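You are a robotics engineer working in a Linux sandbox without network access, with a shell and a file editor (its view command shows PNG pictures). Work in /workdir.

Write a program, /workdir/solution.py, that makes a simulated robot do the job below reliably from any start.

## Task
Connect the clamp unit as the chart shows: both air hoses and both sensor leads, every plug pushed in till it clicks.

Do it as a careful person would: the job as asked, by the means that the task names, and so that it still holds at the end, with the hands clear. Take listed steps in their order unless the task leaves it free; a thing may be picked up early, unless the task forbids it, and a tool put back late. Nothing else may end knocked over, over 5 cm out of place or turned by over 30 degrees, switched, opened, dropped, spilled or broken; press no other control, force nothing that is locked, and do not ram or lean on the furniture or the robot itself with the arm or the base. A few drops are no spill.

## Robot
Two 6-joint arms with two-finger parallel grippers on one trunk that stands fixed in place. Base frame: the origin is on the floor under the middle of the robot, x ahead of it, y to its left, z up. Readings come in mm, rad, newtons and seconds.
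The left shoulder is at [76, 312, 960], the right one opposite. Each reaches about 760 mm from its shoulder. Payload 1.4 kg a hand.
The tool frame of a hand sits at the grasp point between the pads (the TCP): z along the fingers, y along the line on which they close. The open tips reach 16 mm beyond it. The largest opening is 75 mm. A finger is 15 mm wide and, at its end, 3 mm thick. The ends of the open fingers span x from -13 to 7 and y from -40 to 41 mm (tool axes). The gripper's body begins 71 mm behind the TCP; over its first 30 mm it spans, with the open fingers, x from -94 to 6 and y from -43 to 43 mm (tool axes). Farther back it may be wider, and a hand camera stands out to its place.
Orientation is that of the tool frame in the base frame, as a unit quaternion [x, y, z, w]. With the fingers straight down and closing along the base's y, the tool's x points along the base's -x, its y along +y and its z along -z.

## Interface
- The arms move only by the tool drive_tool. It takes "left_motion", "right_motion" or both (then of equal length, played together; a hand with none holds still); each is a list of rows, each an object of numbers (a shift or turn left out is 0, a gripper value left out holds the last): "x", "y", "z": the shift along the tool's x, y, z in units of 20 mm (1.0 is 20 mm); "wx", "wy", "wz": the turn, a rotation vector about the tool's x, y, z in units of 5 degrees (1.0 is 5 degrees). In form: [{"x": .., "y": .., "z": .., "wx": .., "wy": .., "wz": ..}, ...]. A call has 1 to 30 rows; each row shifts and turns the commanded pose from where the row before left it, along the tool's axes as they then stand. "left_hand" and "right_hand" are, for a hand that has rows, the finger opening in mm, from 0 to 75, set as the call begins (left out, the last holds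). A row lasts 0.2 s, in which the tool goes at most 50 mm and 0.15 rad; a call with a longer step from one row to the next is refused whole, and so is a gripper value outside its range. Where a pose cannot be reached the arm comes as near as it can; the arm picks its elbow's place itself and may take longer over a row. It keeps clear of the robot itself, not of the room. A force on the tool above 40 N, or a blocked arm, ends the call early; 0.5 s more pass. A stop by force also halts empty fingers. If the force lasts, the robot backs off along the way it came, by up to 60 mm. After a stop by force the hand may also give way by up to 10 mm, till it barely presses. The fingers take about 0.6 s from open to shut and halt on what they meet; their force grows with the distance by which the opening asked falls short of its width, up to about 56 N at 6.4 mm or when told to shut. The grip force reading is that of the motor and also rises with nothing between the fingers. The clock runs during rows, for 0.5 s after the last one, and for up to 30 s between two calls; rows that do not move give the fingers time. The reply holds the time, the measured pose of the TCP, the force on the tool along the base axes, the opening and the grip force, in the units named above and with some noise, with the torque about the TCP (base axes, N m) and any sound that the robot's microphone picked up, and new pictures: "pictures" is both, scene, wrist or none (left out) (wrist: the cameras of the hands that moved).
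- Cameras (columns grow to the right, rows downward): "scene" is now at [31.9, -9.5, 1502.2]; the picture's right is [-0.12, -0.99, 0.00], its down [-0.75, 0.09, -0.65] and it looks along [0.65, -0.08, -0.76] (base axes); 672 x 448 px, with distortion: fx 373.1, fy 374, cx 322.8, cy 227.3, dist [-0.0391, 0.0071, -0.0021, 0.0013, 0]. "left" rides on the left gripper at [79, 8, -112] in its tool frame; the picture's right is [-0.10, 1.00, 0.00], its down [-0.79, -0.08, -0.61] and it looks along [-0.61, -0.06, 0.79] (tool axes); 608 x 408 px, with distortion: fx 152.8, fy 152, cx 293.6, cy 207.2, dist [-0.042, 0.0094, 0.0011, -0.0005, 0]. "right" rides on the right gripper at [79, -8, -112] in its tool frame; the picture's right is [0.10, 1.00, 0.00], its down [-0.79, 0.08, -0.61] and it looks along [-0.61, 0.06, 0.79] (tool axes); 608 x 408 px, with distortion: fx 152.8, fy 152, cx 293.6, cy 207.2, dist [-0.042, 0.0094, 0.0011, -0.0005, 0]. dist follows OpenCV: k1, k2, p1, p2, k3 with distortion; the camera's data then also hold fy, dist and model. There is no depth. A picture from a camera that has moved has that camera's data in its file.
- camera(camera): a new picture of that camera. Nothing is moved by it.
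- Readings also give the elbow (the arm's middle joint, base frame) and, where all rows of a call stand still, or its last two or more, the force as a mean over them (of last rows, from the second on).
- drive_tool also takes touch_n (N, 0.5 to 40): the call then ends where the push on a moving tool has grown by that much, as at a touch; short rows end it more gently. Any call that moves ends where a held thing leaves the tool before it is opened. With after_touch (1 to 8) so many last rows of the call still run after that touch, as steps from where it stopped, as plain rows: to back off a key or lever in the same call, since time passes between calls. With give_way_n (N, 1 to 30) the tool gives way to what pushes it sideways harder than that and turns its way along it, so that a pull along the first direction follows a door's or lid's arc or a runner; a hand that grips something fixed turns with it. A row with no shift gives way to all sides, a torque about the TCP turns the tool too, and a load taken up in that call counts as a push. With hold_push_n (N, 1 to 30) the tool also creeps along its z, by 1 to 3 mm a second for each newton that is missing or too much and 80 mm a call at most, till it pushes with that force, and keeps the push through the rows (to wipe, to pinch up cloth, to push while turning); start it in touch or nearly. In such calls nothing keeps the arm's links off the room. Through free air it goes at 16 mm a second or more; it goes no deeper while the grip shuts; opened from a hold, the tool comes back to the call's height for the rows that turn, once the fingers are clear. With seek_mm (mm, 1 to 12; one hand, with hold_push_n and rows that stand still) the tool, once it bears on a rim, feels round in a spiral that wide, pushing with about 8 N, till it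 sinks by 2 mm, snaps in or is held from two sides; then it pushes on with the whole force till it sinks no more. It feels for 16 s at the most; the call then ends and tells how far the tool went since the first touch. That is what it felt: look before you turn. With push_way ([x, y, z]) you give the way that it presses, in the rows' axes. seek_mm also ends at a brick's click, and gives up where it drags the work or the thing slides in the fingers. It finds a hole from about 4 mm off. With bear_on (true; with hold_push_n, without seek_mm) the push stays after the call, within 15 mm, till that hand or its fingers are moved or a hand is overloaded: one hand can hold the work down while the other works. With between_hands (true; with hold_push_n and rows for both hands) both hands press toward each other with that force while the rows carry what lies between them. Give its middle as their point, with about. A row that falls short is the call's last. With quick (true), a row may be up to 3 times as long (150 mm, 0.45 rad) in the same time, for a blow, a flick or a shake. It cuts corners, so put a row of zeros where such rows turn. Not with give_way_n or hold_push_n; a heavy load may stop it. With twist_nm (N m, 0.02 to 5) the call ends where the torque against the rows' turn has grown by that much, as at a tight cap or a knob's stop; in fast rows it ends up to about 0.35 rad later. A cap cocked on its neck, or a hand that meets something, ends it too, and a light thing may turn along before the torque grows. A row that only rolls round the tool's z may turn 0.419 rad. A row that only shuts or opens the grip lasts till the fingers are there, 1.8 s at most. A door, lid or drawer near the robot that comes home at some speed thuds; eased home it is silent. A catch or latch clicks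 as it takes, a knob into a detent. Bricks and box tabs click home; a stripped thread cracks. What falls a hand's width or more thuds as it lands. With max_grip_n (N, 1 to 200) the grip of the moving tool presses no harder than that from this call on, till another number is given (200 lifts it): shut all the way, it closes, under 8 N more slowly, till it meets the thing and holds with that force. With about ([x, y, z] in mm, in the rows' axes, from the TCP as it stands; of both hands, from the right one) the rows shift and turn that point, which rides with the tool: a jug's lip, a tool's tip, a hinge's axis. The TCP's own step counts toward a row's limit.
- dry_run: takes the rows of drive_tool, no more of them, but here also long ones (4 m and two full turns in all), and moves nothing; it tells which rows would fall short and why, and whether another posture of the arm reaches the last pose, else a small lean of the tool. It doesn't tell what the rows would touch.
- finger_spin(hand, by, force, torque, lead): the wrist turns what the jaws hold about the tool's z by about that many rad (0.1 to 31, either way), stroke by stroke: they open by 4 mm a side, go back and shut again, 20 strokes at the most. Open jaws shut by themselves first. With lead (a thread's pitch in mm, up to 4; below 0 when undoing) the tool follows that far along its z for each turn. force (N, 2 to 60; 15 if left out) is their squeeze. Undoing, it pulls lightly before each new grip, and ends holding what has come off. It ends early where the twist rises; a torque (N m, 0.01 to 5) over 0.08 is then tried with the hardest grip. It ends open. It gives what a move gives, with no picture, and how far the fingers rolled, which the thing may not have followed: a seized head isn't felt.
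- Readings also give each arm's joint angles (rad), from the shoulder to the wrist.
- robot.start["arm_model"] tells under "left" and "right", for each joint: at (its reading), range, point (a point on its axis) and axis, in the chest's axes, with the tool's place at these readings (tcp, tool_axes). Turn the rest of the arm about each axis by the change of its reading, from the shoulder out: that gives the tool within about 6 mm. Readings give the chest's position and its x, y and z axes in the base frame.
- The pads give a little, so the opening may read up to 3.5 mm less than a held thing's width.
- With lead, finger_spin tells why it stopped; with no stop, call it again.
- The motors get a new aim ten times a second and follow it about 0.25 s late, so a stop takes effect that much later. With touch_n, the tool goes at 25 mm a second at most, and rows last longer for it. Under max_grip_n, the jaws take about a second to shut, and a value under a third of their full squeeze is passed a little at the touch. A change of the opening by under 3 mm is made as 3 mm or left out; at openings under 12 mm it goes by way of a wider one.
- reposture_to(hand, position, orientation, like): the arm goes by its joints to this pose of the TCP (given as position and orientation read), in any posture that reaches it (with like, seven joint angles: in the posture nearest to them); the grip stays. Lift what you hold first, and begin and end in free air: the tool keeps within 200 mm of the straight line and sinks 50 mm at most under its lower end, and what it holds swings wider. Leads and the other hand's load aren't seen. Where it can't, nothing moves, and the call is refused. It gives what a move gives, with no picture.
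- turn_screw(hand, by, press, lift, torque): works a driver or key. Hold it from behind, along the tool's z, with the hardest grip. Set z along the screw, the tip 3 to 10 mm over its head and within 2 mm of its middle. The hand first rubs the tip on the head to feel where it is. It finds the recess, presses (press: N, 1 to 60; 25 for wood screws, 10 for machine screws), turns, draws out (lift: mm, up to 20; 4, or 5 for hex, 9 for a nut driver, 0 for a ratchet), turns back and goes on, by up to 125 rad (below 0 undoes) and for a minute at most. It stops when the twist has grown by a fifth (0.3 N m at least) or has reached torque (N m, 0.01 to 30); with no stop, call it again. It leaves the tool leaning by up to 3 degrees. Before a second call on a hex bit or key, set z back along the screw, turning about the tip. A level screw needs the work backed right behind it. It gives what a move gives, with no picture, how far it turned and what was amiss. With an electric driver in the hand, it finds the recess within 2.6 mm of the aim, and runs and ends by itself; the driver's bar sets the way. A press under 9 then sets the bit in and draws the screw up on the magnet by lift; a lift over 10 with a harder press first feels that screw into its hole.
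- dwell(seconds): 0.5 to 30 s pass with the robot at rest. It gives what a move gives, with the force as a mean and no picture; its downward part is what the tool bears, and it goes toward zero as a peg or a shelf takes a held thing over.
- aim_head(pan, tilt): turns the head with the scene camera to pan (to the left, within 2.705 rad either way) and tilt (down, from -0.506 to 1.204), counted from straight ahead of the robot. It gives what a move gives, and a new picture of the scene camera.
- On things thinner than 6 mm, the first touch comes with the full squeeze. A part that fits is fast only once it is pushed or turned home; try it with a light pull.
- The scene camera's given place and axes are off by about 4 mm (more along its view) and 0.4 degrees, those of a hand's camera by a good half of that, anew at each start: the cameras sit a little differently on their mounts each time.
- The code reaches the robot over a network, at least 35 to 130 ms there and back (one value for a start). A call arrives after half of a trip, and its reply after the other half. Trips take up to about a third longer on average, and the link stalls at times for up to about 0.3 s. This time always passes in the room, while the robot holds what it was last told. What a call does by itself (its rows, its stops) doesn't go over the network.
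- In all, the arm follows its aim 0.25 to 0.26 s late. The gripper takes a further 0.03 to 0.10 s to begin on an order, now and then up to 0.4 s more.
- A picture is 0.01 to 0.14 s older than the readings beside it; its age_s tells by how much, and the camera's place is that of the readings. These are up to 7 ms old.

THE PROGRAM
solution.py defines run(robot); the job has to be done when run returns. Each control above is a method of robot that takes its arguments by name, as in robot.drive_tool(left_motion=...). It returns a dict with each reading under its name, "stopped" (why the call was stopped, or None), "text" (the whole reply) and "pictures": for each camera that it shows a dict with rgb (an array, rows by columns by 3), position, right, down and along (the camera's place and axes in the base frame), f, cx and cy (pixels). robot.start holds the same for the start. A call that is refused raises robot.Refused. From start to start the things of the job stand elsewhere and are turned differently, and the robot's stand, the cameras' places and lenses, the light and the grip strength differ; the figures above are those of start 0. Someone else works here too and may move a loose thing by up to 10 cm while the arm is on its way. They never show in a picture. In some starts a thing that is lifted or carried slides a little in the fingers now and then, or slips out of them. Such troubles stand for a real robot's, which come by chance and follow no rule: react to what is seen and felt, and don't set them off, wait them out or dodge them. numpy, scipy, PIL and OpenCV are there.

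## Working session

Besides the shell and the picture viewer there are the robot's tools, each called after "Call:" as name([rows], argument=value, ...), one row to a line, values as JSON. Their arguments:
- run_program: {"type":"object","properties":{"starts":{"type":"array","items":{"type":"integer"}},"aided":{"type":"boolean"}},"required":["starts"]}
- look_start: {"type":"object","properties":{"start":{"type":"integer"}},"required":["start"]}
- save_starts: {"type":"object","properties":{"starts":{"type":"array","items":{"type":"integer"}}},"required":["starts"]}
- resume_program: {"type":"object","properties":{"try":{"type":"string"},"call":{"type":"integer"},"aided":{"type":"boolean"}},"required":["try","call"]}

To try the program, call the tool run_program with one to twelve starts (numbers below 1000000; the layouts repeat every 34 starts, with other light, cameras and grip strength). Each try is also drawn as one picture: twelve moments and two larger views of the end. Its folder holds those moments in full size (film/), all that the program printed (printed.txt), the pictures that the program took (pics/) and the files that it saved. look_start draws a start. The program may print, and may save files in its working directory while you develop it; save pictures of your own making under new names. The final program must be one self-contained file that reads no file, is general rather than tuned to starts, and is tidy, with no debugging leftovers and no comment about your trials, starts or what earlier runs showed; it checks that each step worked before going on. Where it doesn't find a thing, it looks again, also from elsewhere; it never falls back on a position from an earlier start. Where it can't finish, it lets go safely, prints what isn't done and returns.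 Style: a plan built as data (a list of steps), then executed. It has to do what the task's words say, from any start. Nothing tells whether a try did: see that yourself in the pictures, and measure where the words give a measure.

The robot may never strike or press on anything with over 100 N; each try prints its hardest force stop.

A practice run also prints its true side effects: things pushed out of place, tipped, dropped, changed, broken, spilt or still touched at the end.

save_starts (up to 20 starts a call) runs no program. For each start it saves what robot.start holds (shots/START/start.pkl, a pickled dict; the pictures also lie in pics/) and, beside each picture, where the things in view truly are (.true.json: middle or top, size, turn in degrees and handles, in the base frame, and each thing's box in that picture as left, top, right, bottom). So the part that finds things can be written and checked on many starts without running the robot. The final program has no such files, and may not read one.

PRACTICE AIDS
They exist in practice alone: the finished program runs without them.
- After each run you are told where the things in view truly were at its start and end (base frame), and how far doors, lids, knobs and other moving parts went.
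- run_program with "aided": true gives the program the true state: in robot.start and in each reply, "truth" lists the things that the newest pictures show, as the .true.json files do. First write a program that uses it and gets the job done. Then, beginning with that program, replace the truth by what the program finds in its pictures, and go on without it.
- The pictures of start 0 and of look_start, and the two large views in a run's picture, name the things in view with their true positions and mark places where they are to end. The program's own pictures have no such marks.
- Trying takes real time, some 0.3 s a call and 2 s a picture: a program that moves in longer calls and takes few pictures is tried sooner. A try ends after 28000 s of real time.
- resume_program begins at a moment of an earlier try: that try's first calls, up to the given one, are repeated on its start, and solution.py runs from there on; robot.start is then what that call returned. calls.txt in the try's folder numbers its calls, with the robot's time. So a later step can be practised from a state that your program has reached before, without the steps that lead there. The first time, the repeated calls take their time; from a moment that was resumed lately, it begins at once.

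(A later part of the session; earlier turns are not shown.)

```bash
cd /workdir; cat src/p4_arm.py src/p5_plan.py
```

```text
# ---------------------------------------------------------------- the arms

FINGERS_DOWN = np.diag([-1.0, 1.0, -1.0])
JOINTS = [0, 1, 3, 4, 5, 6]  # of the seven readings, those that move
FINGER_TIP = np.array([0.0, 0.0, 16.0])
ROW_MM, ROW_RAD = 20.0, 5 * DEG
STILL = {"x": 0.0}
STIFFNESS = np.array([180, 270, 275, 13.3, 13.9, 12]) * 1000  # of the joints, N mm per rad
# A finger's outline as the hand's camera sees it, from the far edge of its pad round the tip.
FINGER = np.array([(-38.3, 0.5, -30), (-14.5, 0.3, 5), (0, 0, 16.2), (6.7, 1.9, 16.1), (6.3, 7.4, -13.1), (6.7, 22.4, -50)])
FINGER_ROOT = np.array([(-55, 0, -55), (6.5, 0, -13), (6.5, 0, -60), (6.5, 30, -60), (6.5, 30, -75)])
PALM = np.array([(x, y, z) for x in (0, -90) for y in (-42, 42) for z in (-62, -200)], float)
MIRROR = np.array([1, -1, 1])


class Trouble(Exception):
    """A step did not work."""


def attitude(heading, lean):
    """The hand with its camera behind it as seen along the heading, the fingers leant forward."""
    return turn(heading * EZ) @ turn(-lean * EY) @ FINGERS_DOWN


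def hand_heading(m):
    return heading_of(np.cross(m[:3, 1], EZ))


def row_between(start, end):
    shift = start[:3, :3].T @ (end[:3, 3] - start[:3, 3]) / ROW_MM
    twist = turn_vector(start[:3, :3].T @ end[:3, :3]) / ROW_RAD
    return dict(zip(("x", "y", "z", "wx", "wy", "wz"), map(float, np.r_[shift, twist])))


def camera_mount(view, mount, opening):
    """The camera's place on the hand, corrected by where its picture shows the fingers."""
    view.rgb /= np.percentile(view.rgb[150:260, 220:380].reshape(-1, 3), 75, axis=0)
    shares = np.linspace(0.15, 0.85, 6)[:, None]
    points = np.vstack([a + shares * (b - a) for a, b in zip(FINGER, FINGER[1:])]) + opening / 2 * EY
    tangents = np.repeat(unit_vector(np.diff(FINGER, axis=0)), len(shares), axis=0)
    points, tangents = np.vstack([points, points * MIRROR]), np.vstack([tangents, -tangents * MIRROR])
    sides = np.tile([[0.15] * 3, [0.9] * 3], (len(points), 1, 1))
    shift = np.zeros(3)
    for span in (8, 6, 4, 3, 2, 2):
        pixels = view.project(points - shift, mount)
        normals = unit_vector(view.project(points - shift + tangents, mount) - pixels)[:, ::-1] * [1, -1]
        found, score = edge_peaks(*edge_scores(view, pixels, normals, sides, span))
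        rates = np.stack([((view.project(points - shift - e, mount) - pixels) * normals).sum(1) for e in np.eye(3)], 1)
        weight = (score > 0.3) * score / (1 + (2.5 * found / span) ** 2) / 0.3 ** 2
        shift += np.linalg.solve(rates.T @ (rates * weight[:, None]) + np.eye(3) / 4, rates.T @ (weight * found) - shift / 4)
    return nudged(mount, np.r_[shift, 0, 0, 0])


class ReadingError:
    """How far the hand truly is from where it is read: a smooth function of the joint angles,
    learnt from the pictures of the unit by a Kalman filter over random waves."""

    WAVES = 120
    SIZE = np.array([6, 6, 6, 2.2 * DEG, 2.2 * DEG, 2.2 * DEG])
    ROUGHNESS = spread(1.0, 0.3)

    def __init__(self):
        rng = np.random.default_rng(0)
        self.rates = rng.normal(size=(self.WAVES // 2, 6)) / [1.2, 2.0, 2.5, 2.0, 1.5, 2.5]
        self.weights = np.zeros(6 * self.WAVES)
        self.doubt = np.eye(6 * self.WAVES)

    def basis(self, joints):
        phase = self.rates @ joints
        return np.kron(np.diag(self.SIZE), np.r_[np.cos(phase), np.sin(phase)] / np.sqrt(self.WAVES / 2))

    def at(self, joints):
        return self.basis(joints) @ self.weights

    def doubt_at(self, joints):
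        basis = self.basis(joints)
        return basis @ self.doubt @ basis.T + self.ROUGHNESS

    def learn(self, joints, error, doubt):
        before = self.doubt_at(joints)
        gain = self.doubt @ self.basis(joints).T @ np.linalg.inv(before)
        self.weights += gain @ (error - self.at(joints))
        self.doubt -= gain @ (before - doubt) @ gain.T


class Arm:
    """One arm. Its poses are in the frame that set_frame names, at first the base frame."""

    def __init__(self, robot, name):
        self.robot, self.name = robot, name
        self.side = 1 if name == "left" else -1
        self.reply = robot.start
        model = robot.start["arm_model"][name]
        self.axes = unit_vector(np.array(model["axis"])[JOINTS])
        self.pivots, self.zero, self.limits = (np.array(model[k])[JOINTS] for k in ("point", "at", "range"))
        u, _, v = np.linalg.svd(np.array(model["tool_axes"]).T)
        self.tool = pose(model["tcp"], u @ v)
        self.frame = np.eye(4)
        view = View(robot.start["pictures"][name])
        self.mount = camera_mount(view, inverse(self.read) @ view.given, self.reading("width"))
        self.chest = pose(robot.start["chest position"], np.array(robot.start["chest axes"]).T)
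        self.command = self.read
        self.error = ReadingError()
        self.clicked = False

    def set_frame(self, frame):
        change = inverse(frame) @ inverse(self.frame)
        self.frame, self.chest, self.command = inverse(frame), change @ self.chest, change @ self.command

    def reading(self, what):
        return self.reply[f"{self.name}_{what}"]

    @property
    def joints(self):
        return np.array(self.reading("joint angles"))[JOINTS]

    @property
    def read(self):
        return self.frame @ pose(self.reading("position"), Rotation.from_quat(self.reading("orientation")).as_matrix())

    @property
    def where(self):
        """The best guess at the hand's true pose."""
        return nudged(self.read, self.error.at(self.joints))

    @property
    def force(self):
        return self.frame[:3, :3] @ (self.reply.get(f"{self.name}_mean force") or self.reading("contact_force"))

    @property
    def shoulder(self):
        return carry(self.chest, self.pivots[0])

    def forward(self, joints):
        """The hand's pose at these joint angles, and its rates of change with them."""
        m, axes, pivots = self.chest, [], []
        for axis, pivot, rotation in zip(self.axes, self.pivots, turn(self.axes * (joints - self.zero)[:, None])):
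            axes.append(m[:3, :3] @ axis)
            pivots.append(carry(m, pivot))
            m = m @ pose(pivot - rotation @ pivot, rotation)
        m = m @ self.tool
        return m, np.vstack([np.cross(axes, m[:3, 3] - pivots).T, np.transpose(axes)])

    def solve(self, target):
        """The joint angles that reach the pose, and how far in rad they stay from their limits."""
        bearing = heading_of(target[:3, 3] - self.shoulder)
        joints = np.array([-self.side * bearing, 0.4, 1.9, 0.5, np.pi / 2,
                           self.side * wrap(hand_heading(target) - bearing)])
        for _ in range(25):
            m, rates = self.forward(joints)
            miss = gap(m, target)
            if norm(miss[:3]) < 0.05 and norm(miss[3:]) < 0.001:
                return joints, float(min((joints - self.limits[:, 0]).min(), (self.limits[:, 1] - joints).min(),
                                         (joints[2] - 0.45) / 2))
            step = np.linalg.lstsq(rates, miss, rcond=None)[0]
            joints = joints + step / max(1.0, np.abs(step).max() / 0.4)
        return joints, -1.0

    def reading_for(self, target):
        """What the readings will show when the hand is truly at the target."""
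        joints, room = self.solve(target)
        return nudged(target, -self.error.at(joints if room > -1 else self.joints))

    def path(self, start, end, stride):
        """Poses from start to end, turning the way round that the wrist allows."""
        headings = []
        for m in (start, end):
            bearing = heading_of(m[:3, 3] - self.shoulder)
            headings.append(bearing + wrap(hand_heading(m) - bearing))
        swing = (headings[1] - headings[0]) * EZ
        rest = turn_vector(start[:3, :3].T @ turn(-swing) @ end[:3, :3])
        shift = end[:3, 3] - start[:3, 3]
        count = int(max(norm(shift) / stride, (norm(swing) + norm(rest)) / min(0.14, stride / 200))) + 1
        return [pose(start[:3, 3] + t * shift, turn(t * swing) @ start[:3, :3] @ turn(t * rest))
                for t in np.arange(1, count + 1) / count]

    def drive(self, rows, opening=None, **options):
        options[f"{self.name}_motion"] = rows
        if opening is not None:
            options[f"{self.name}_hand"] = float(opening)
        self.reply = self.robot.drive_tool(**options)
        self.clicked = self.clicked or "snap" in self.reply["text"] or "click" in self.reply["text"]

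    def follow(self, aims, stride=35, settle=1, opening=None, picture=False, **options):
        """Commands the hand through poses given as readings. Tells whether it ended at a touch."""
        poses = [self.command]
        for aim in aims:
            poses += self.path(poses[-1], aim, stride)
        poses += poses[-1:] * settle
        for first in range(0, len(poses) - 1, 30):
            part = poses[first:first + 31]
            if picture and first + 31 >= len(poses):
                options["pictures"] = "wrist"
            self.drive([row_between(a, b) for a, b in zip(part, part[1:])], opening, **options)
            self.command, stopped = part[-1], self.reply["stopped"]
            if stopped and "as much as was asked" in stopped:
                way = unit_vector(part[-1][:3, 3] - part[0][:3, 3])
                self.command = nudged(part[-1], np.r_[way * (way @ gap(part[-1], self.read)[:3]), 0, 0, 0])
                return True
            if stopped or "out of reach" in self.reply["text"]:
                self.command = self.read
                raise Trouble(f"the {self.name} arm: {stopped or 'out of reach'}")
        return False

    def move(self, *targets, **options):
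        return self.follow([self.reading_for(target) for target in targets], **options)

    def shift(self, step, **options):
        return self.follow([nudged(self.command, np.r_[step, np.zeros(6 - len(step))])], **options)

    def grip(self, opening, picture=False):
        self.follow([], settle=4, opening=opening, picture=picture)

    def press(self, force, tip, rotation):
        """One step toward pushing along x with this force at the tip, and with none sideways,
        while the hand's readings keep the rotation."""
        rates, lever = self.forward(self.joints)[1], self.read[:3, :3] @ tip
        more = (force * EX + self.force) * [0.8, 0.7, 0.7]
        twist = 0.7 * turn_vector(rotation @ self.read[:3, :3].T)
        give = rates @ (rates.T @ np.r_[more, np.cross(lever, more)] / STIFFNESS)
        self.shift(np.r_[-np.cross(twist, lever), twist] + give, stride=6, settle=3)

    def look(self):
        """A new picture from the hand's camera, its pose corrected by the unit where that shows."""
        picture = self.reply.get("pictures", {}).get(self.name)
        if picture is None:
            picture = self.robot.camera(camera=self.name)["pictures"][self.name]
        view = View(picture)
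        half = self.reading("width") / 2 * EY
        for part in (FINGER[:5] + half, np.vstack([FINGER[[0, 4, 5]], FINGER_ROOT]) + half):
            view.hide(part, self.mount, 1)
            view.hide(part * MIRROR, self.mount, 1)
        view.hide(PALM, self.mount, 3)
        view.pose = self.where @ self.mount
        lever = np.eye(6)
        lever[:3, 3:] = np.cross(view.pose[:3, 3] - self.where[:3, 3], np.eye(3))
        view.doubt = lever @ self.error.doubt_at(self.joints) @ lever.T
        balance(view, view.pose)
        reach = np.clip(3.5 * view.focal[0] * np.sqrt(view.doubt[3:, 3:].diagonal().max()), 4.5, 20)
        camera, doubt, share = fit_camera(view, view.pose, view.doubt, reach)
        view.anchored = share > 0.5
        view.share = share  # DEV
        if view.anchored:
            view.pose, view.doubt = camera, doubt
            back = np.linalg.inv(lever)
            self.error.learn(self.joints, gap(self.read, camera @ inverse(self.mount)), back @ doubt @ back.T)
        view.hand = view.pose @ inverse(self.mount)
        return view


# ---------------------------------------------------------------- choosing grips and places

Grip = namedtuple("Grip", "arm backward lean skew")
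OPENING = 35.0
HOVER = 65.0
FINGER_HEEL = np.array([5.5, 0.0, 16.0])  # what meets the bench first
BACK_WALL = (200, 330, -800, 800, 0, 900)
LOOP_DEPTH = 170.0  # how far the bend of a lead that lies in a U is behind its plugs


def socket_at(name):
    return np.array(SOCKETS[name][0], float)


def before_socket(name, depth):
    """The pose of a plug whose tip is that deep in the socket."""
    return pose(socket_at(name) + (depth - TIP) * EX)


def hand_for(plug, grip, height=0.0):
    """The hand's pose with its fingers round a lying plug, or that much higher."""
    heading = heading_of(plug[:3, 0]) + np.pi * grip.backward + grip.skew
    rotation = attitude(heading, grip.lean)
    place = plug[:3, 3] - 6 * grip.backward * plug[:3, 0] - rotation @ FINGER_TIP
    place[2] = plug[2, 3] - PLUG_RADIUS - (rotation @ FINGER_HEEL)[2] + height
    return pose(place, rotation)


def hand_points(mount):
    """Points all over the hand, its fingers open round a plug."""
    corners = np.vstack([FINGER, FINGER_ROOT, (-8.5, 2, 16)]) + OPENING / 2 * EY
    finger = np.vstack([corners[3] + share * (corners - corners[3]) for share in (0.25, 0.5, 0.75, 1)])
    palm = np.stack(np.meshgrid(np.linspace(-94, 6, 5), np.linspace(-43, 43, 5), (-71, -100, -140)), -1)
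    camera = mount[:3, 3] + np.stack(np.meshgrid(*[(-17, 0, 17)] * 3), -1)
    return np.vstack([finger, finger * MIRROR, palm.reshape(-1, 3), camera.reshape(-1, 3)])


def obstacles(taken):
    """Boxes round the unit, the chart, the wall and the plugs in the sockets that are taken."""
    plugs = [(-70, 0, y - 7, y + 7, z - 12, z + 7) for _, y, z in map(socket_at, taken)]
    return np.vstack([BOXES, CHART, BACK_WALL, *plugs])


def clearance(points, boxes):
    points = np.asarray(points, float)[:, None]
    return norm(np.maximum(np.maximum(boxes[:, 0::2] - points, points - boxes[:, 1::2]), 0)).min()


def grip_cost(plug, grip, boxes):
    """How awkward the grip is: infinite where the hand cannot get there."""
    free = clearance(carry(hand_for(plug, grip), hand_points(grip.arm.mount)), boxes)
    if free < 4:
        return np.inf
    room = min(grip.arm.solve(hand_for(plug, grip, height))[1] for height in (0, HOVER))
    if room < 0.05:
        return np.inf
    return abs(grip.lean / DEG - 28) / 8 + abs(grip.skew) / (6 * DEG) + max(0, 15 - free) / 3 + max(0, 0.2 - room) * 15


def grips(arms, backward):
    return [Grip(arm, backward, lean * DEG, skew * DEG)
            for arm in arms for lean in (28, 35, 42) for skew in (0, -9, 9, -18, 18)]


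def best_grip(plug, socket, arms, boxes):
    """The cost and the grip with which the plug can be taken and put into the socket."""
    best = (np.inf, None)
    for grip in grips(arms, False):
        if abs(grip.skew) / (6 * DEG) < best[0]:
            room = grip.arm.solve(hand_for(before_socket(socket, PIN_LENGTH), grip._replace(skew=0)))[1]
            cost = grip_cost(plug, grip, boxes) + max(0, 0.3 - room) * 15 if room > 0.06 else np.inf
            best = min(best, (cost, grip), key=lambda option: option[0])
    return best


def best_backward_grip(plug, arms, boxes):
    return min(((grip_cost(plug, grip, boxes), grip) for grip in grips(arms, True)), key=lambda option: option[0])


def in_loop(plug, partner):
    """Whether the two plugs lie side by side, the lead between them in a U."""
    return partner is not None and plug[:3, 0] @ partner[:3, 0] > -0.2 and norm(plug[:3, 3] - partner[:3, 3]) < 220


def socket_for(plug, partner, lead):
    """Of a lead with both ends loose, the socket for this plug that leaves the lead uncrossed."""
    right, left = sorted(lead.sockets, key=lambda name: socket_at(name)[1])
    if in_loop(plug, partner):
        return left if carry(inverse(plug), partner[:3, 3])[1] < 0 else right
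    middle = partner[1, 3] if partner is not None else plug[1, 3] - 100 * plug[1, 0]
    return left if plug[1, 3] > middle else right


def turned_place(plug, partner, grip, boxes):
    """Where to lay down a plug that is held backward so that it can then be taken forward."""
    ends, bend = np.array([(TIP, 0, 0), (-24, 0, 0)]), np.zeros((0, 3))
    if in_loop(plug, partner):
        side = np.sign(carry(inverse(plug), partner[:3, 3])[1]) * 90 * EY
        ends = np.vstack([ends, ends + side])
        bend = np.array([back * EX + share * side for back in (-70, -120, -LOOP_DEPTH) for share in (0, 1)])
    options = []
    for x in np.arange(-120, 121, 20):
        for y in plug[1, 3] + np.arange(-140, 141, 20):
            bearing = heading_of((x, y, 0) - grip.arm.shoulder)
            for angle in np.array([-100, -90, -80, 80, 90, 100]) * DEG:
                place = lying_at((x, y), bearing + angle)
                if on_bench(carry(place, ends), 45).all() and on_bench(carry(place, bend), -30).all():
                    free = clearance(carry(place, np.vstack([ends, bend])), boxes)
                    if free > 25:
                        swing = abs(wrap(bearing + angle - heading_of(plug[:3, 0])))
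                        options.append((norm(place[:3, 3] - plug[:3, 3]) / 100 + swing / 2 + max(0, 50 - free) / 20
                                        + (angle * grip.arm.side > 0), place))
    best = (np.inf, None)
    for cost, place in sorted(options, key=lambda option: option[0])[:150]:
        if cost < best[0]:
            cost += sum(grip_cost(place, grip._replace(backward=way, skew=0), boxes) for way in (True, False))
            best = min(best, (cost, place), key=lambda option: option[0])
    return best[1]
```

```bash
cd /workdir; cat src/p6_job.py dev/dbg.py dev/x5.py dev/lg.py
```

```text
# ---------------------------------------------------------------- the job

HELD = np.array([2.5, 0.3, 1.0, 3 * DEG, 1 * DEG])  # doubt in a held plug's pose, as in LYING
GOOD_MATCH = 0.87
FLEX = 0.2  # mm that the hand gives for each newton, unseen by the readings
AIM_OFFSETS = [(0, 0), (0, 2), (0, -2), (2, 0), (-2, 0), (0, 4), (0, -4)]


def in_fingers(plug):
    """The pose, in the hand's frame, that a plug takes as the pads shut on it."""
    along = unit_vector(plug[:3, 0] * [1, 0, 1])
    up = np.cross(along, EY) * np.sign(along[0]) * -1
    return pose(plug[:3, 3] * [1, 0, 1], np.c_[along, np.cross(up, along), up])


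class Job:
    def __init__(self, robot):
        self.robot = robot
        self.arms = [Arm(robot, name) for name in ("left", "right")]
        self.unit = self.head = None
        self.seated = {}  # the lead in each socket that is done

    # -------- looking

    def park(self, arm):
        rest = arm.frame @ pose((230, arm.side * 470, 1000), attitude(0, 0))
        if norm(gap(arm.command, rest)[:3]) > 30:
            above = nudged(arm.command, np.r_[0, 0, max(0, arm.frame[2, 3] + 900 - arm.command[2, 3]), 0, 0, 0])
            arm.follow([above, rest], stride=45)

    def head_view(self):
        for arm in self.arms:
            self.park(arm)
        view = View(self.robot.camera(camera="scene")["pictures"]["scene"])
        balance(view, self.head)
        view.pose = self.head
        return view

    def find_unit(self):
        for arm in self.arms:
            self.park(arm)
        for pan, tilt in ((0, 1.0), (0.15, 0.95), (-0.15, 0.95), (0, 0.8)):
            view = View(self.robot.aim_head(pan=pan, tilt=tilt)["pictures"]["scene"])
            self.unit = find_unit(view)
            if self.unit is not None:
                self.head = view.pose
                for arm in self.arms:
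                    arm.set_frame(self.unit)
                say("unit", self.unit[:3, 3], heading_of(self.unit[:3, 0]) / DEG)  # DEV
                return
        raise Trouble("the clamp unit is not in view")

    def learn_arms(self):
        """Looks at the unit with each hand, to learn how far the hands are from their readings."""
        for arm in self.arms:
            for y, heading in ((150, 0), (230, -50)):
                arm.move(pose((-90, arm.side * y, 130), attitude(arm.side * heading * DEG, 28 * DEG)),
                         opening=OPENING, picture=True)
                view = arm.look()
                show(arm, "learn %.2f %s" % (view.share, deg6(arm.error.at(arm.joints))))  # DEV
            self.park(arm)

    def loose_plugs(self, view, lead, **where):
        for name in self.seated:
            view.hide(carry(before_socket(name, PIN_LENGTH), np.vstack([p for p, _ in plug_pieces(lead)])), view.pose, 1)
        found = find_plugs(view, lead, **where)
        say("   found", lead.name, [(p5(p), round(float(m), 2)) for p, m in found if m > 0.6])  # DEV
        return [plug for plug, match in found if match > GOOD_MATCH]

    # -------- taking a plug

    def hover(self, lead, plug, grip):
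        """Looks at the plug from just above. Gives it as seen from there, and the hand's pose."""
        arm = grip.arm
        above = hand_for(plug, grip, HOVER)
        high = [pose((*m[:2, 3], max(m[2, 3], 160)), m[:3, :3]) for m in (arm.where, above)]
        arm.move(*high, above, opening=OPENING, picture=True)
        view = arm.look()
        show(arm, "hover %.2f" % view.share)  # DEV
        plugs = self.loose_plugs(view, lead, near=plug[:3, 3], radius=45, count=4)
        plugs = [p for p in plugs if norm(p[:3, 3] - plug[:3, 3]) < 30 and p[:3, 0] @ plug[:3, 0] > 0.9]
        if not plugs:
            raise Trouble(f"the plug of the {lead.name} is not where it was")
        return plugs[0], view.hand

    def touch_down(self, arm):
        if not arm.shift((0, 0, -35), touch_n=3, stride=5, settle=0, picture=True):
            raise Trouble("the fingers did not meet the bench")

    def take(self, lead, plug, grip):
        """Grips the plug. Gives its pose in the hand's frame."""
        arm = grip.arm
        plug, hand = self.hover(lead, plug, grip)
        arm.shift(gap(hand, hand_for(plug, grip, 14)), stride=25)
        for _ in range(3):
            self.touch_down(arm)
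            view = arm.look()
            sunk = plug[2, 3] - PLUG_RADIUS - carry(view.hand, FINGER_HEEL)[2]
            show(arm, "touch %.2f sunk %.1f" % (view.share, sunk))  # DEV
            sunk = -carry(view.hand, FINGER_HEEL)[2]
            view.pose, hand = (nudged(m, np.r_[0, 0, sunk, 0, 0, 0]) for m in (view.pose, view.hand))
            plug, match = fit_plug([view], lead, lying_at(plug[:2, 3], heading_of(plug[:3, 0])), LYING * [1, 1, 0.3, 0.3, 1])
            miss = gap(hand, hand_for(plug, grip))
            say("   between", p5(plug), round(match, 2), "miss", deg6(miss))  # DEV
            if match < 0.8:
                raise Trouble(f"the plug of the {lead.name} is not between the fingers")
            if abs(miss[:3] @ plug[:3, 0]) < 3.5 and abs(miss[:3] @ plug[:3, 1]) < 4:
                break
            arm.shift((0, 0, 9), settle=0)
            arm.shift(miss * [1, 1, 0, 0, 0, 1], stride=10)
        else:
            raise Trouble("the fingers did not get round the plug")
        arm.grip(0)
        show(arm, "shut")  # DEV
        self.check_held(arm)
        return in_fingers(inverse(hand) @ plug)

    def check_held(self, arm):
        if not 10.5 < arm.reading("width") < 15.5:
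            raise Trouble("the plug is not in the fingers")

    def bring(self, arm, held, *places, **options):
        """Moves the held plug through these poses."""
        arm.move(*[place @ inverse(held) for place in places], **options)
        self.check_held(arm)

    def let_go(self, arm):
        arm.grip(OPENING)
        arm.shift((0, 0, 70), settle=0)

    def turn_round(self, lead, plug, partner, grip):
        """Lays a plug that points at the robot down sideways, where it can be taken from behind."""
        arm = grip.arm
        place = turned_place(plug, partner, grip, obstacles(self.seated))
        if place is None:
            raise Trouble(f"no room to turn the {lead.name} round")
        say("turn round to", p5(place))  # DEV
        held = self.take(lead, plug, grip)
        start = arm.where @ held
        self.bring(arm, held, *[nudged(m, np.r_[0, 0, z, 0, 0, 0]) for m, z in ((start, 110), (place, 110), (place, 14))], stride=25)
        self.touch_down(arm)
        self.let_go(arm)

    # -------- plugging in

    def to_socket(self, arm, held, socket, height):
        start, end = arm.where @ held, before_socket(socket, -30)
        over = [pose((*m[:2, 3], height), turn(heading_of(m[:3, 0]) * EZ)) for m in (start, end)]
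        self.bring(arm, held, *over, end, stride=25, picture=True)

    def push_in(self, arm, held, socket, offset):
        """One go at the socket from just before it. Tells whether the plug clicked."""
        tip = carry(held, TIP * EX)
        self.bring(arm, held, nudged(before_socket(socket, -12), np.r_[0, offset, 0, 0, 0]), stride=10)
        for depth in (-9, -6):
            goal = nudged(before_socket(socket, depth), np.r_[0, offset, 0, 0, 0]) @ inverse(held)
            arm.shift(gap(arm.where, goal), stride=5, settle=2, picture=depth == -6)
        view = arm.look()
        show(arm, "front %.2f tip %s" % (view.share, carry(view.hand, tip) - socket_at(socket)))  # DEV
        if not view.anchored:
            raise Trouble(f"the hand's camera does not make out socket {socket}")
        error = gap(arm.read, view.hand)
        rotation = turn(-error[3:]) @ goal[:3, :3]

        def tip_place():
            return carry(nudged(arm.read, error), tip) - socket_at(socket) + FLEX * min(arm.force[0], 0) * EX

        arm.clicked = False
        for _ in range(10):
            miss = gap(nudged(arm.read, error), goal) * 0.6
            miss[1:3] = 0.6 * (offset - tip_place()[1:]) - np.cross(miss[3:], arm.read[:3, :3] @ tip)[1:]
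            miss[0] = 2.0 if tip_place()[0] < -4.5 or norm(offset - tip_place()[1:]) < 1.0 or tip_place()[0] > 0 else 1.0
            arm.shift(miss, stride=4, settle=2)
            say("     feel", tip_place(), arm.force)  # DEV
            if tip_place()[0] > 3 or (arm.force[0] < -5 and tip_place()[0] > -3):
                break
        for force in (6, 8, 10, 12, 15, 18, 21, 23, 25, 27, 29, 31, 33):
            arm.press(force, tip, rotation)
            say("     push", force, tip_place(), arm.force, deg6(gap(nudged(arm.read, error), goal))[3:], extra(arm.reply))  # DEV
            if arm.clicked or (force >= 12 and tip_place()[0] < 3) or tip_place()[0] > 20:
                break
        for force in [f for f in (12, 5, 1, 0) if f < force]:
            arm.press(force, tip, rotation)
        say("     eased", tip_place(), arm.force, arm.clicked)  # DEV
        return arm.clicked

    def plug_in(self, lead, arm, held, socket):
        arm.look()
        for offset in AIM_OFFSETS:
            if self.push_in(arm, held, socket, np.array(offset, float)):
                self.seated[socket] = lead
                self.let_go(arm)
                return
            arm.shift((-12, 0, 0), stride=4)
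        raise Trouble(f"the plug did not click into socket {socket}")

    def lay_down(self, arm):
        """Puts whatever the hand holds on the bench, and takes the hand away."""
        if arm.reading("width") < 20:
            if arm.reading("width") > 3:
                here = arm.where
                arm.move(pose((min(here[0, 3], -70), here[1, 3], here[2, 3]), here[:3, :3]), stride=15)
                arm.shift((0, 0, min(0, 35 - here[2, 3])), stride=15)
                arm.shift((0, 0, -35), touch_n=3, stride=5, settle=0)
            self.let_go(arm)

    def connect_end(self, lead):
        """Takes one loose plug of the lead to its socket; a plug that points the wrong way is turned first."""
        free = [name for name in lead.sockets if name not in self.seated]
        plugs = self.loose_plugs(self.head_view(), lead)[:len(free)]
        say_truth(self, lead)  # DEV
        if not plugs:
            raise Trouble(f"no loose plug of the {lead.name} is in view")
        boxes, options = obstacles(self.seated), []
        for plug, partner in zip(plugs, plugs[::-1] if len(plugs) == 2 else [None]):
            socket = free[0] if len(free) == 1 else socket_for(plug, partner, lead)
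            cost, grip = best_grip(plug, socket, self.arms, boxes)
            if grip is None:
                cost, grip = best_backward_grip(plug, self.arms, boxes)
                cost += 10
            options.append((cost + 4 * (socket != free[0]), plug, partner, socket, grip))
        cost, plug, partner, socket, grip = min(options, key=lambda option: option[0])
        say("plan", lead.name, socket, grip.arm.name, grip.backward, grip.lean / DEG, grip.skew / DEG, [o[0] for o in options])  # DEV
        if cost == np.inf:
            raise Trouble(f"no hand can take a plug of the {lead.name}")
        if grip.backward:
            self.turn_round(lead, plug, partner, grip)
            return False
        held = self.take(lead, plug, grip)
        say("   held", held[:3, 3], held[:3, 0])  # DEV
        self.to_socket(grip.arm, held, socket, 220 if in_loop(plug, partner) else 55 if len(free) == 2 else 95)
        self.plug_in(lead, grip.arm, held, socket)
        return True

    def connect(self, lead):
        """Gets one more end of the lead into its socket, trying again where something goes wrong."""
        for _ in range(4):
            try:
                if self.connect_end(lead):
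                    return
            except Trouble as trouble:
                print(f"{lead.name}: {trouble}")
                say("TROUBLE", trouble)  # DEV
                for arm in self.arms:
                    self.lay_down(arm)
        raise Trouble(f"the {lead.name} is not connected")

    def retire(self):
        for arm in self.arms:
            self.park(arm)
        self.head_view()  # DEV


PLAN = [
    (Job.find_unit,),
    (Job.learn_arms,),
    (Job.connect, BLACK),
    (Job.connect, BLACK),
    (Job.connect, YELLOW),
    (Job.connect, YELLOW),
    (Job.connect, BLUE),
    (Job.connect, BLUE),
    (Job.connect, GREEN),
    (Job.connect, GREEN),
    (Job.retire,),
]


def run(robot):
    robot = Spy(robot)  # DEV
    job = Job(robot)
    for action, *arguments in PLAN:
        try:
            action(job, *arguments)
        except Trouble as trouble:
            print(f"Not done: {trouble}")
        finally:  # DEV
            dump_log()  # DEV
    print("seated", sorted(job.seated))  # DEV


# ================= development only
import pickle as _pk, time as _tm
np.set_printoptions(precision=2, suppress=True, linewidth=200)
_LOG = []
def say(*a):
    with open('dbg.txt', 'a') as f: print(*a, file=f)
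def deg6(e): return np.round(np.asarray(e) * [1, 1, 1, 1 / DEG, 1 / DEG, 1 / DEG], 1)
class Spy:
    def __init__(s, robot): s.r = robot; s.start = robot.start; s.Refused = robot.Refused; s.n = 0; s.truth = robot.start.get('truth')
    def __getattr__(s, name):
        def call(**k):
            rep = getattr(s.r, name)(**k); s.n += 1
            if rep.get('truth'): s.truth = rep['truth']
            _LOG.append((name, k, {a: b for a, b in rep.items() if a != 'pictures'}))
            for c, p in rep.get('pictures', {}).items():
                _pk.dump({a: b for a, b in p.items() if a != 'rgb'}, open(f'c{s.n:03d}_{c}.pk', 'wb'))
            return rep
        return call
def dump_log(): _pk.dump(_LOG, open('log.pkl', 'wb'))
def extra(rep): return [l for l in rep['text'].split('\n') if not any(l.startswith(p) for p in ('left_', 'right_', 'chest', 'head', 'time_s', 'left joints', 'right joints'))]
def show(arm, tag=''):
    r = arm.reply
    say(arm.robot.n, tag, 't', r['time_s'], 'at', arm.where[:3, 3], 'lag', deg6(gap(arm.command, arm.read)), 'F', arm.reading('contact_force'), 'w', arm.reading('width'), arm.reading('gripper_force'), extra(r))
def true_plugs(robot, unit, colour):
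    return [(carry(inverse(unit), t['centre']), t['yaw'], t['tilt']) for t in robot.truth if 'plug' in t['name'] and colour in t['name']]
def p5(p): return np.round(np.r_[p[:3,3],-np.arcsin(p[2,0])/DEG,heading_of(p[:,0])/DEG],1)
def say_truth(job, lead):
    if job.robot.truth: say('   truth', [(np.round(c), y, t) for c, y, t in true_plugs(job.robot, job.unit, lead.name.split()[0])])
def run(robot):
    robot = Spy(robot); job = Job(robot); t0 = _tm.time()
    try:
        job.find_unit(); arm = job.arms[0]
        arm.move(pose((-90, 200, 130), attitude(-50 * DEG, 28 * DEG)), opening=OPENING, picture=True); arm.look()
        plugs = sorted(job.loose_plugs(job.head_view(), BLACK)[:2], key=lambda p: p[1, 3])
        plug = plugs[FIRST]; socket = BLACK.sockets[FIRST]
        grip = best_grip(plug, socket, job.arms[:1], obstacles([]))[1]
        held = job.take(BLACK, plug, grip); y = socket_at(socket)[1]; h = heading_of(plug[:3, 0])
        def go(x, y, z, h):
            job.bring(arm, held, pose((x, y, z), turn(h * EZ)), stride=15); robot.camera(camera='scene')
            say('STEP', robot.n, x, round(y), z, round(h / DEG), [(np.round(c), t) for c, t, _ in true_plugs(robot, job.unit, 'black')], round(_tm.time() - t0))
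        go(plug[0, 3], plug[1, 3], 50, h)
        go(-42, y, 50, h)
        for k in (0.7, 0.45, 0.2, 0): go(-42, y, 50, k * h)
        go(-55, y, 50, 0); go(-70, y, 50, 0)
    finally: dump_log()
FIRST = 0
import sys,re,pickle
run=sys.argv[1]; pat=sys.argv[2] if len(sys.argv)>2 else None
for l in open(f'runs/{run}/dbg.txt'):
    l=re.sub(r' +',' ',l.replace('array','').replace('((','(').rstrip()); l=re.sub(r'\["stopped in row.*as was asked.*','[touch]',l); l=re.sub(r' lag \[[^]]*\]','',l)
    if pat and not re.search(pat,l): continue
    print(l[:200])
```

```bash
cd /workdir; ls runs/016_start5 | head -20; ls runs/016_start5/film; cat runs/016_start5/printed.txt | tail -30; cat build.sh; cat dev/replay.py dev/t_plan.py dev/sheet.py dev/zoom.py
```

```text
c003_scene.pk
c004_left.pk
c005_left.pk
c007_right.pk
c008_right.pk
c010_scene.pk
c011_left.pk
c013_left.pk
c015_left.pk
c018_left.pk
c040_scene.pk
c041_scene.pk
c042_scene.pk
c043_scene.pk
c044_scene.pk
c045_scene.pk
c046_scene.pk
c047_scene.pk
c048_right.pk
c050_right.pk
00_0s.png
01_33s.png
02_83s.png
03_91s.png
04_119s.png
05_160s.png
06_235s.png
07_328s.png
08_373s.png
09_425s.png
10_514s.png
11_546s.png
black hose: the left arm: out of reach
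black hose: no loose plug of the black hose is in view
black hose: no loose plug of the black hose is in view
black hose: no loose plug of the black hose is in view
Not done: the black hose is not connected
black hose: no loose plug of the black hose is in view
black hose: no loose plug of the black hose is in view
black hose: no loose plug of the black hose is in view
black hose: no loose plug of the black hose is in view
Not done: the black hose is not connected
green lead: the right arm: out of reach
seated ['4', 'OPEN', 'PART', 'SHUT', 'SWITCH', 'X2', 'X3']
#!/bin/bash
cd /workdir; cat "$@" > solution.py; python3 -c "import ast;ast.parse(open('solution.py').read())"
"""Rebuilds the views of an earlier run."""
import pickle,sys,glob,os,time; sys.path.insert(0,'dev')
exec(''.join(open(f).read() for f in sorted(glob.glob('src/p[1-4]*'))))
from camio import load
def views(run):
    st=int(run.split('start')[1]); L=pickle.load(open(f'runs/{run}/log.pkl','rb'))
    class R: start=pickle.load(open(f'shots/{st}/start.pkl','rb'))
    arms={n:Arm(R,n) for n in ('left','right')}
    pics={c:[f for f in sorted(glob.glob(f'runs/{run}/pics/*_{c}.png'))][1:] for c in ('left','right','scene')}
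    U=None; out={}; last=None
    for i,(n,k,rep) in enumerate(L):
        if 'left_position' in rep: last=rep
        for c in pics:
            if not os.path.exists(f'runs/{run}/c{i+1:03d}_{c}.pk'): continue
            f=pics[c].pop(0); p=load(f)
            if c=='scene':
                v=View(p)
                if U is None:
                    U=find_unit(v); cam=v.pose
                    for a in arms.values(): a.set_frame(U)
                else: v.pose=cam; balance(v,cam)
            else:
                a=arms[c]; a.reply=dict(last,pictures={c:p}); v=a.look(); v.width=a.reading('width')
            v.f=f; v.n=i+1; v.U=U; v.truth=rep.get('truth'); out[os.path.basename(f)[:3]]=v
    return out
def overlay(v,lead,plugs,k=5,r=40,stain=False):
    c=v.project(plugs[0][:3,3]).astype(int); x0,y0=max(c[0]-r,0),max(c[1]-r,0)
    im=np.clip(v.rgb*170,0,255)[...,::-1].astype(np.uint8)
    if stain: s=v.stained[lead]; im=np.dstack([s[...,0]*255,v.hidden*60,s[...,1]*255]).astype(np.uint8)
    z=cv2.resize(im[y0:y0+2*r,x0:x0+2*r],None,fx=k,fy=k,interpolation=cv2.INTER_CUBIC)
    for p,col in zip(plugs,((0,0,255),(0,255,255))):
        for pts,_ in plug_pieces(lead):
            cv2.polylines(z,[cv2.convexHull(np.rint((v.project(carry(p,pts))-[x0,y0]+.5)*k-.5).astype(np.int32))],True,col,1)
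    return z if 'scene' in v.f else cv2.rotate(z,cv2.ROTATE_180)
if __name__=='__main__':
    for r in sys.argv[1:]: pickle.dump({k:v.__dict__ for k,v in views(r).items()},open(f'tmp/views_{r}.pk','wb'))
def cached(r):
    out={}
    for k,d in pickle.load(open(f'tmp/views_{r}.pk','rb')).items(): out[k]=View.__new__(View); out[k].__dict__=d
    return out
def p5(p): return np.r_[p[:3,3],-np.arcsin(p[2,0])/DEG,heading_of(p[:,0])/DEG]
import pickle,sys,glob,time,json; sys.path.insert(0,'dev')
exec(open('solution.py').read())
L=pickle.load(open('tmp/layouts.pk','rb'))
for st,(U,cam,T) in L.items():
    if U is None: continue
    class R: start=pickle.load(open(f'shots/{st}/start.pkl','rb'))
    arms=[Arm(R,n) for n in ('left','right')]
    for a in arms: a.set_frame(U)
    s=''; taken=[]; t0=time.time()
    for lead in (BLACK,YELLOW,BLUE,GREEN):
        tr=[(carry(inverse(U),t['centre']),t['yaw']) for t in T if 'plug' in t['name'] and lead.name.split()[0] in t['name']]
        P=[]
        for (c,y),(c2,_) in zip(tr,tr[::-1]):
            h=(y+90)*DEG; ref=(c-c2) if lead in (BLACK,YELLOW) else -EX
            if level(h)@ref<0: h+=np.pi
            P.append(lying_at(c-4.5*level(h),h))
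        B=obstacles(taken); s+=' |'
        for p,q in zip(P,P[::-1]):
            so=socket_for(p,q,lead); c,g=best_grip(p,so,arms,B)
            if g is None:
                c,g=best_backward_grip(p,arms,B); pl=turned_place(p,q,g,B) if c<np.inf else None
                s+=' %s:B%s%.0f'%(so,g.arm.name[0],c)+(str(tuple(int(v) for v in p5(pl)[[0,1,4]])).replace(' ','') if pl is not None else '-')
            else: s+=' %s:%s%.0f/%d/%d'%(so,g.arm.name[0],c,g.lean/DEG,g.skew/DEG)
        taken+=lead.sockets
    print(st,'%.0fs'%(time.time()-t0),s)
import sys, cv2, numpy as np
def sheet(files, out, cols=3, scale=1.0, labels=None, crop=None):
    ims=[]
    for i,f in enumerate(files):
        im=cv2.imread(f) if isinstance(f,str) else f
        if crop: im=im[crop[1]:crop[3],crop[0]:crop[2]]
        if scale!=1: im=cv2.resize(im,None,fx=scale,fy=scale,interpolation=cv2.INTER_AREA if scale<1 else cv2.INTER_CUBIC)
        im=im.copy()
        cv2.putText(im,str(labels[i]) if labels else (f[-30:] if isinstance(f,str) else str(i)),(4,16),0,0.5,(0,255,255),1)
        ims.append(im)
    h=max(i.shape[0] for i in ims); w=max(i.shape[1] for i in ims)
    rows=(len(ims)+cols-1)//cols
    S=np.zeros((rows*h,cols*w,3),np.uint8)
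    for i,im in enumerate(ims):
        S[(i//cols)*h:(i//cols)*h+im.shape[0],(i%cols)*w:(i%cols)*w+im.shape[1]]=im
    cv2.imwrite(out,S)
if __name__=='__main__':
    sheet(sys.argv[4:],sys.argv[1],int(sys.argv[2]),float(sys.argv[3]))
import sys,cv2,numpy as np
def zoom(f,x0,y0,x1,y1,k,rot=None,grid=True,gamma=1.0):
    im=cv2.imread(f) if isinstance(f,str) else f
    if rot is None: rot=isinstance(f,str) and 'scene' not in f
    if rot: im=cv2.rotate(im,cv2.ROTATE_180)
    z=cv2.resize(im[y0:y1,x0:x1],None,fx=k,fy=k,interpolation=cv2.INTER_CUBIC)
    z=(255*(z/255.)**gamma).astype(np.uint8)
    if grid:
        for x in range((x0+9)//10*10,x1,10):
            X=int((x-x0+.5)*k); cv2.line(z,(X,0),(X,6),(0,255,255),1)
            if x%20==0: cv2.putText(z,str(x),(X-12,18),0,0.4,(0,255,255),1)
        for y in range((y0+9)//10*10,y1,10):
            Y=int((y-y0+.5)*k); cv2.line(z,(0,Y),(6,Y),(0,255,255),1); cv2.putText(z,str(y),(8,Y+4),0,0.4,(0,255,255),1)
    return z
```

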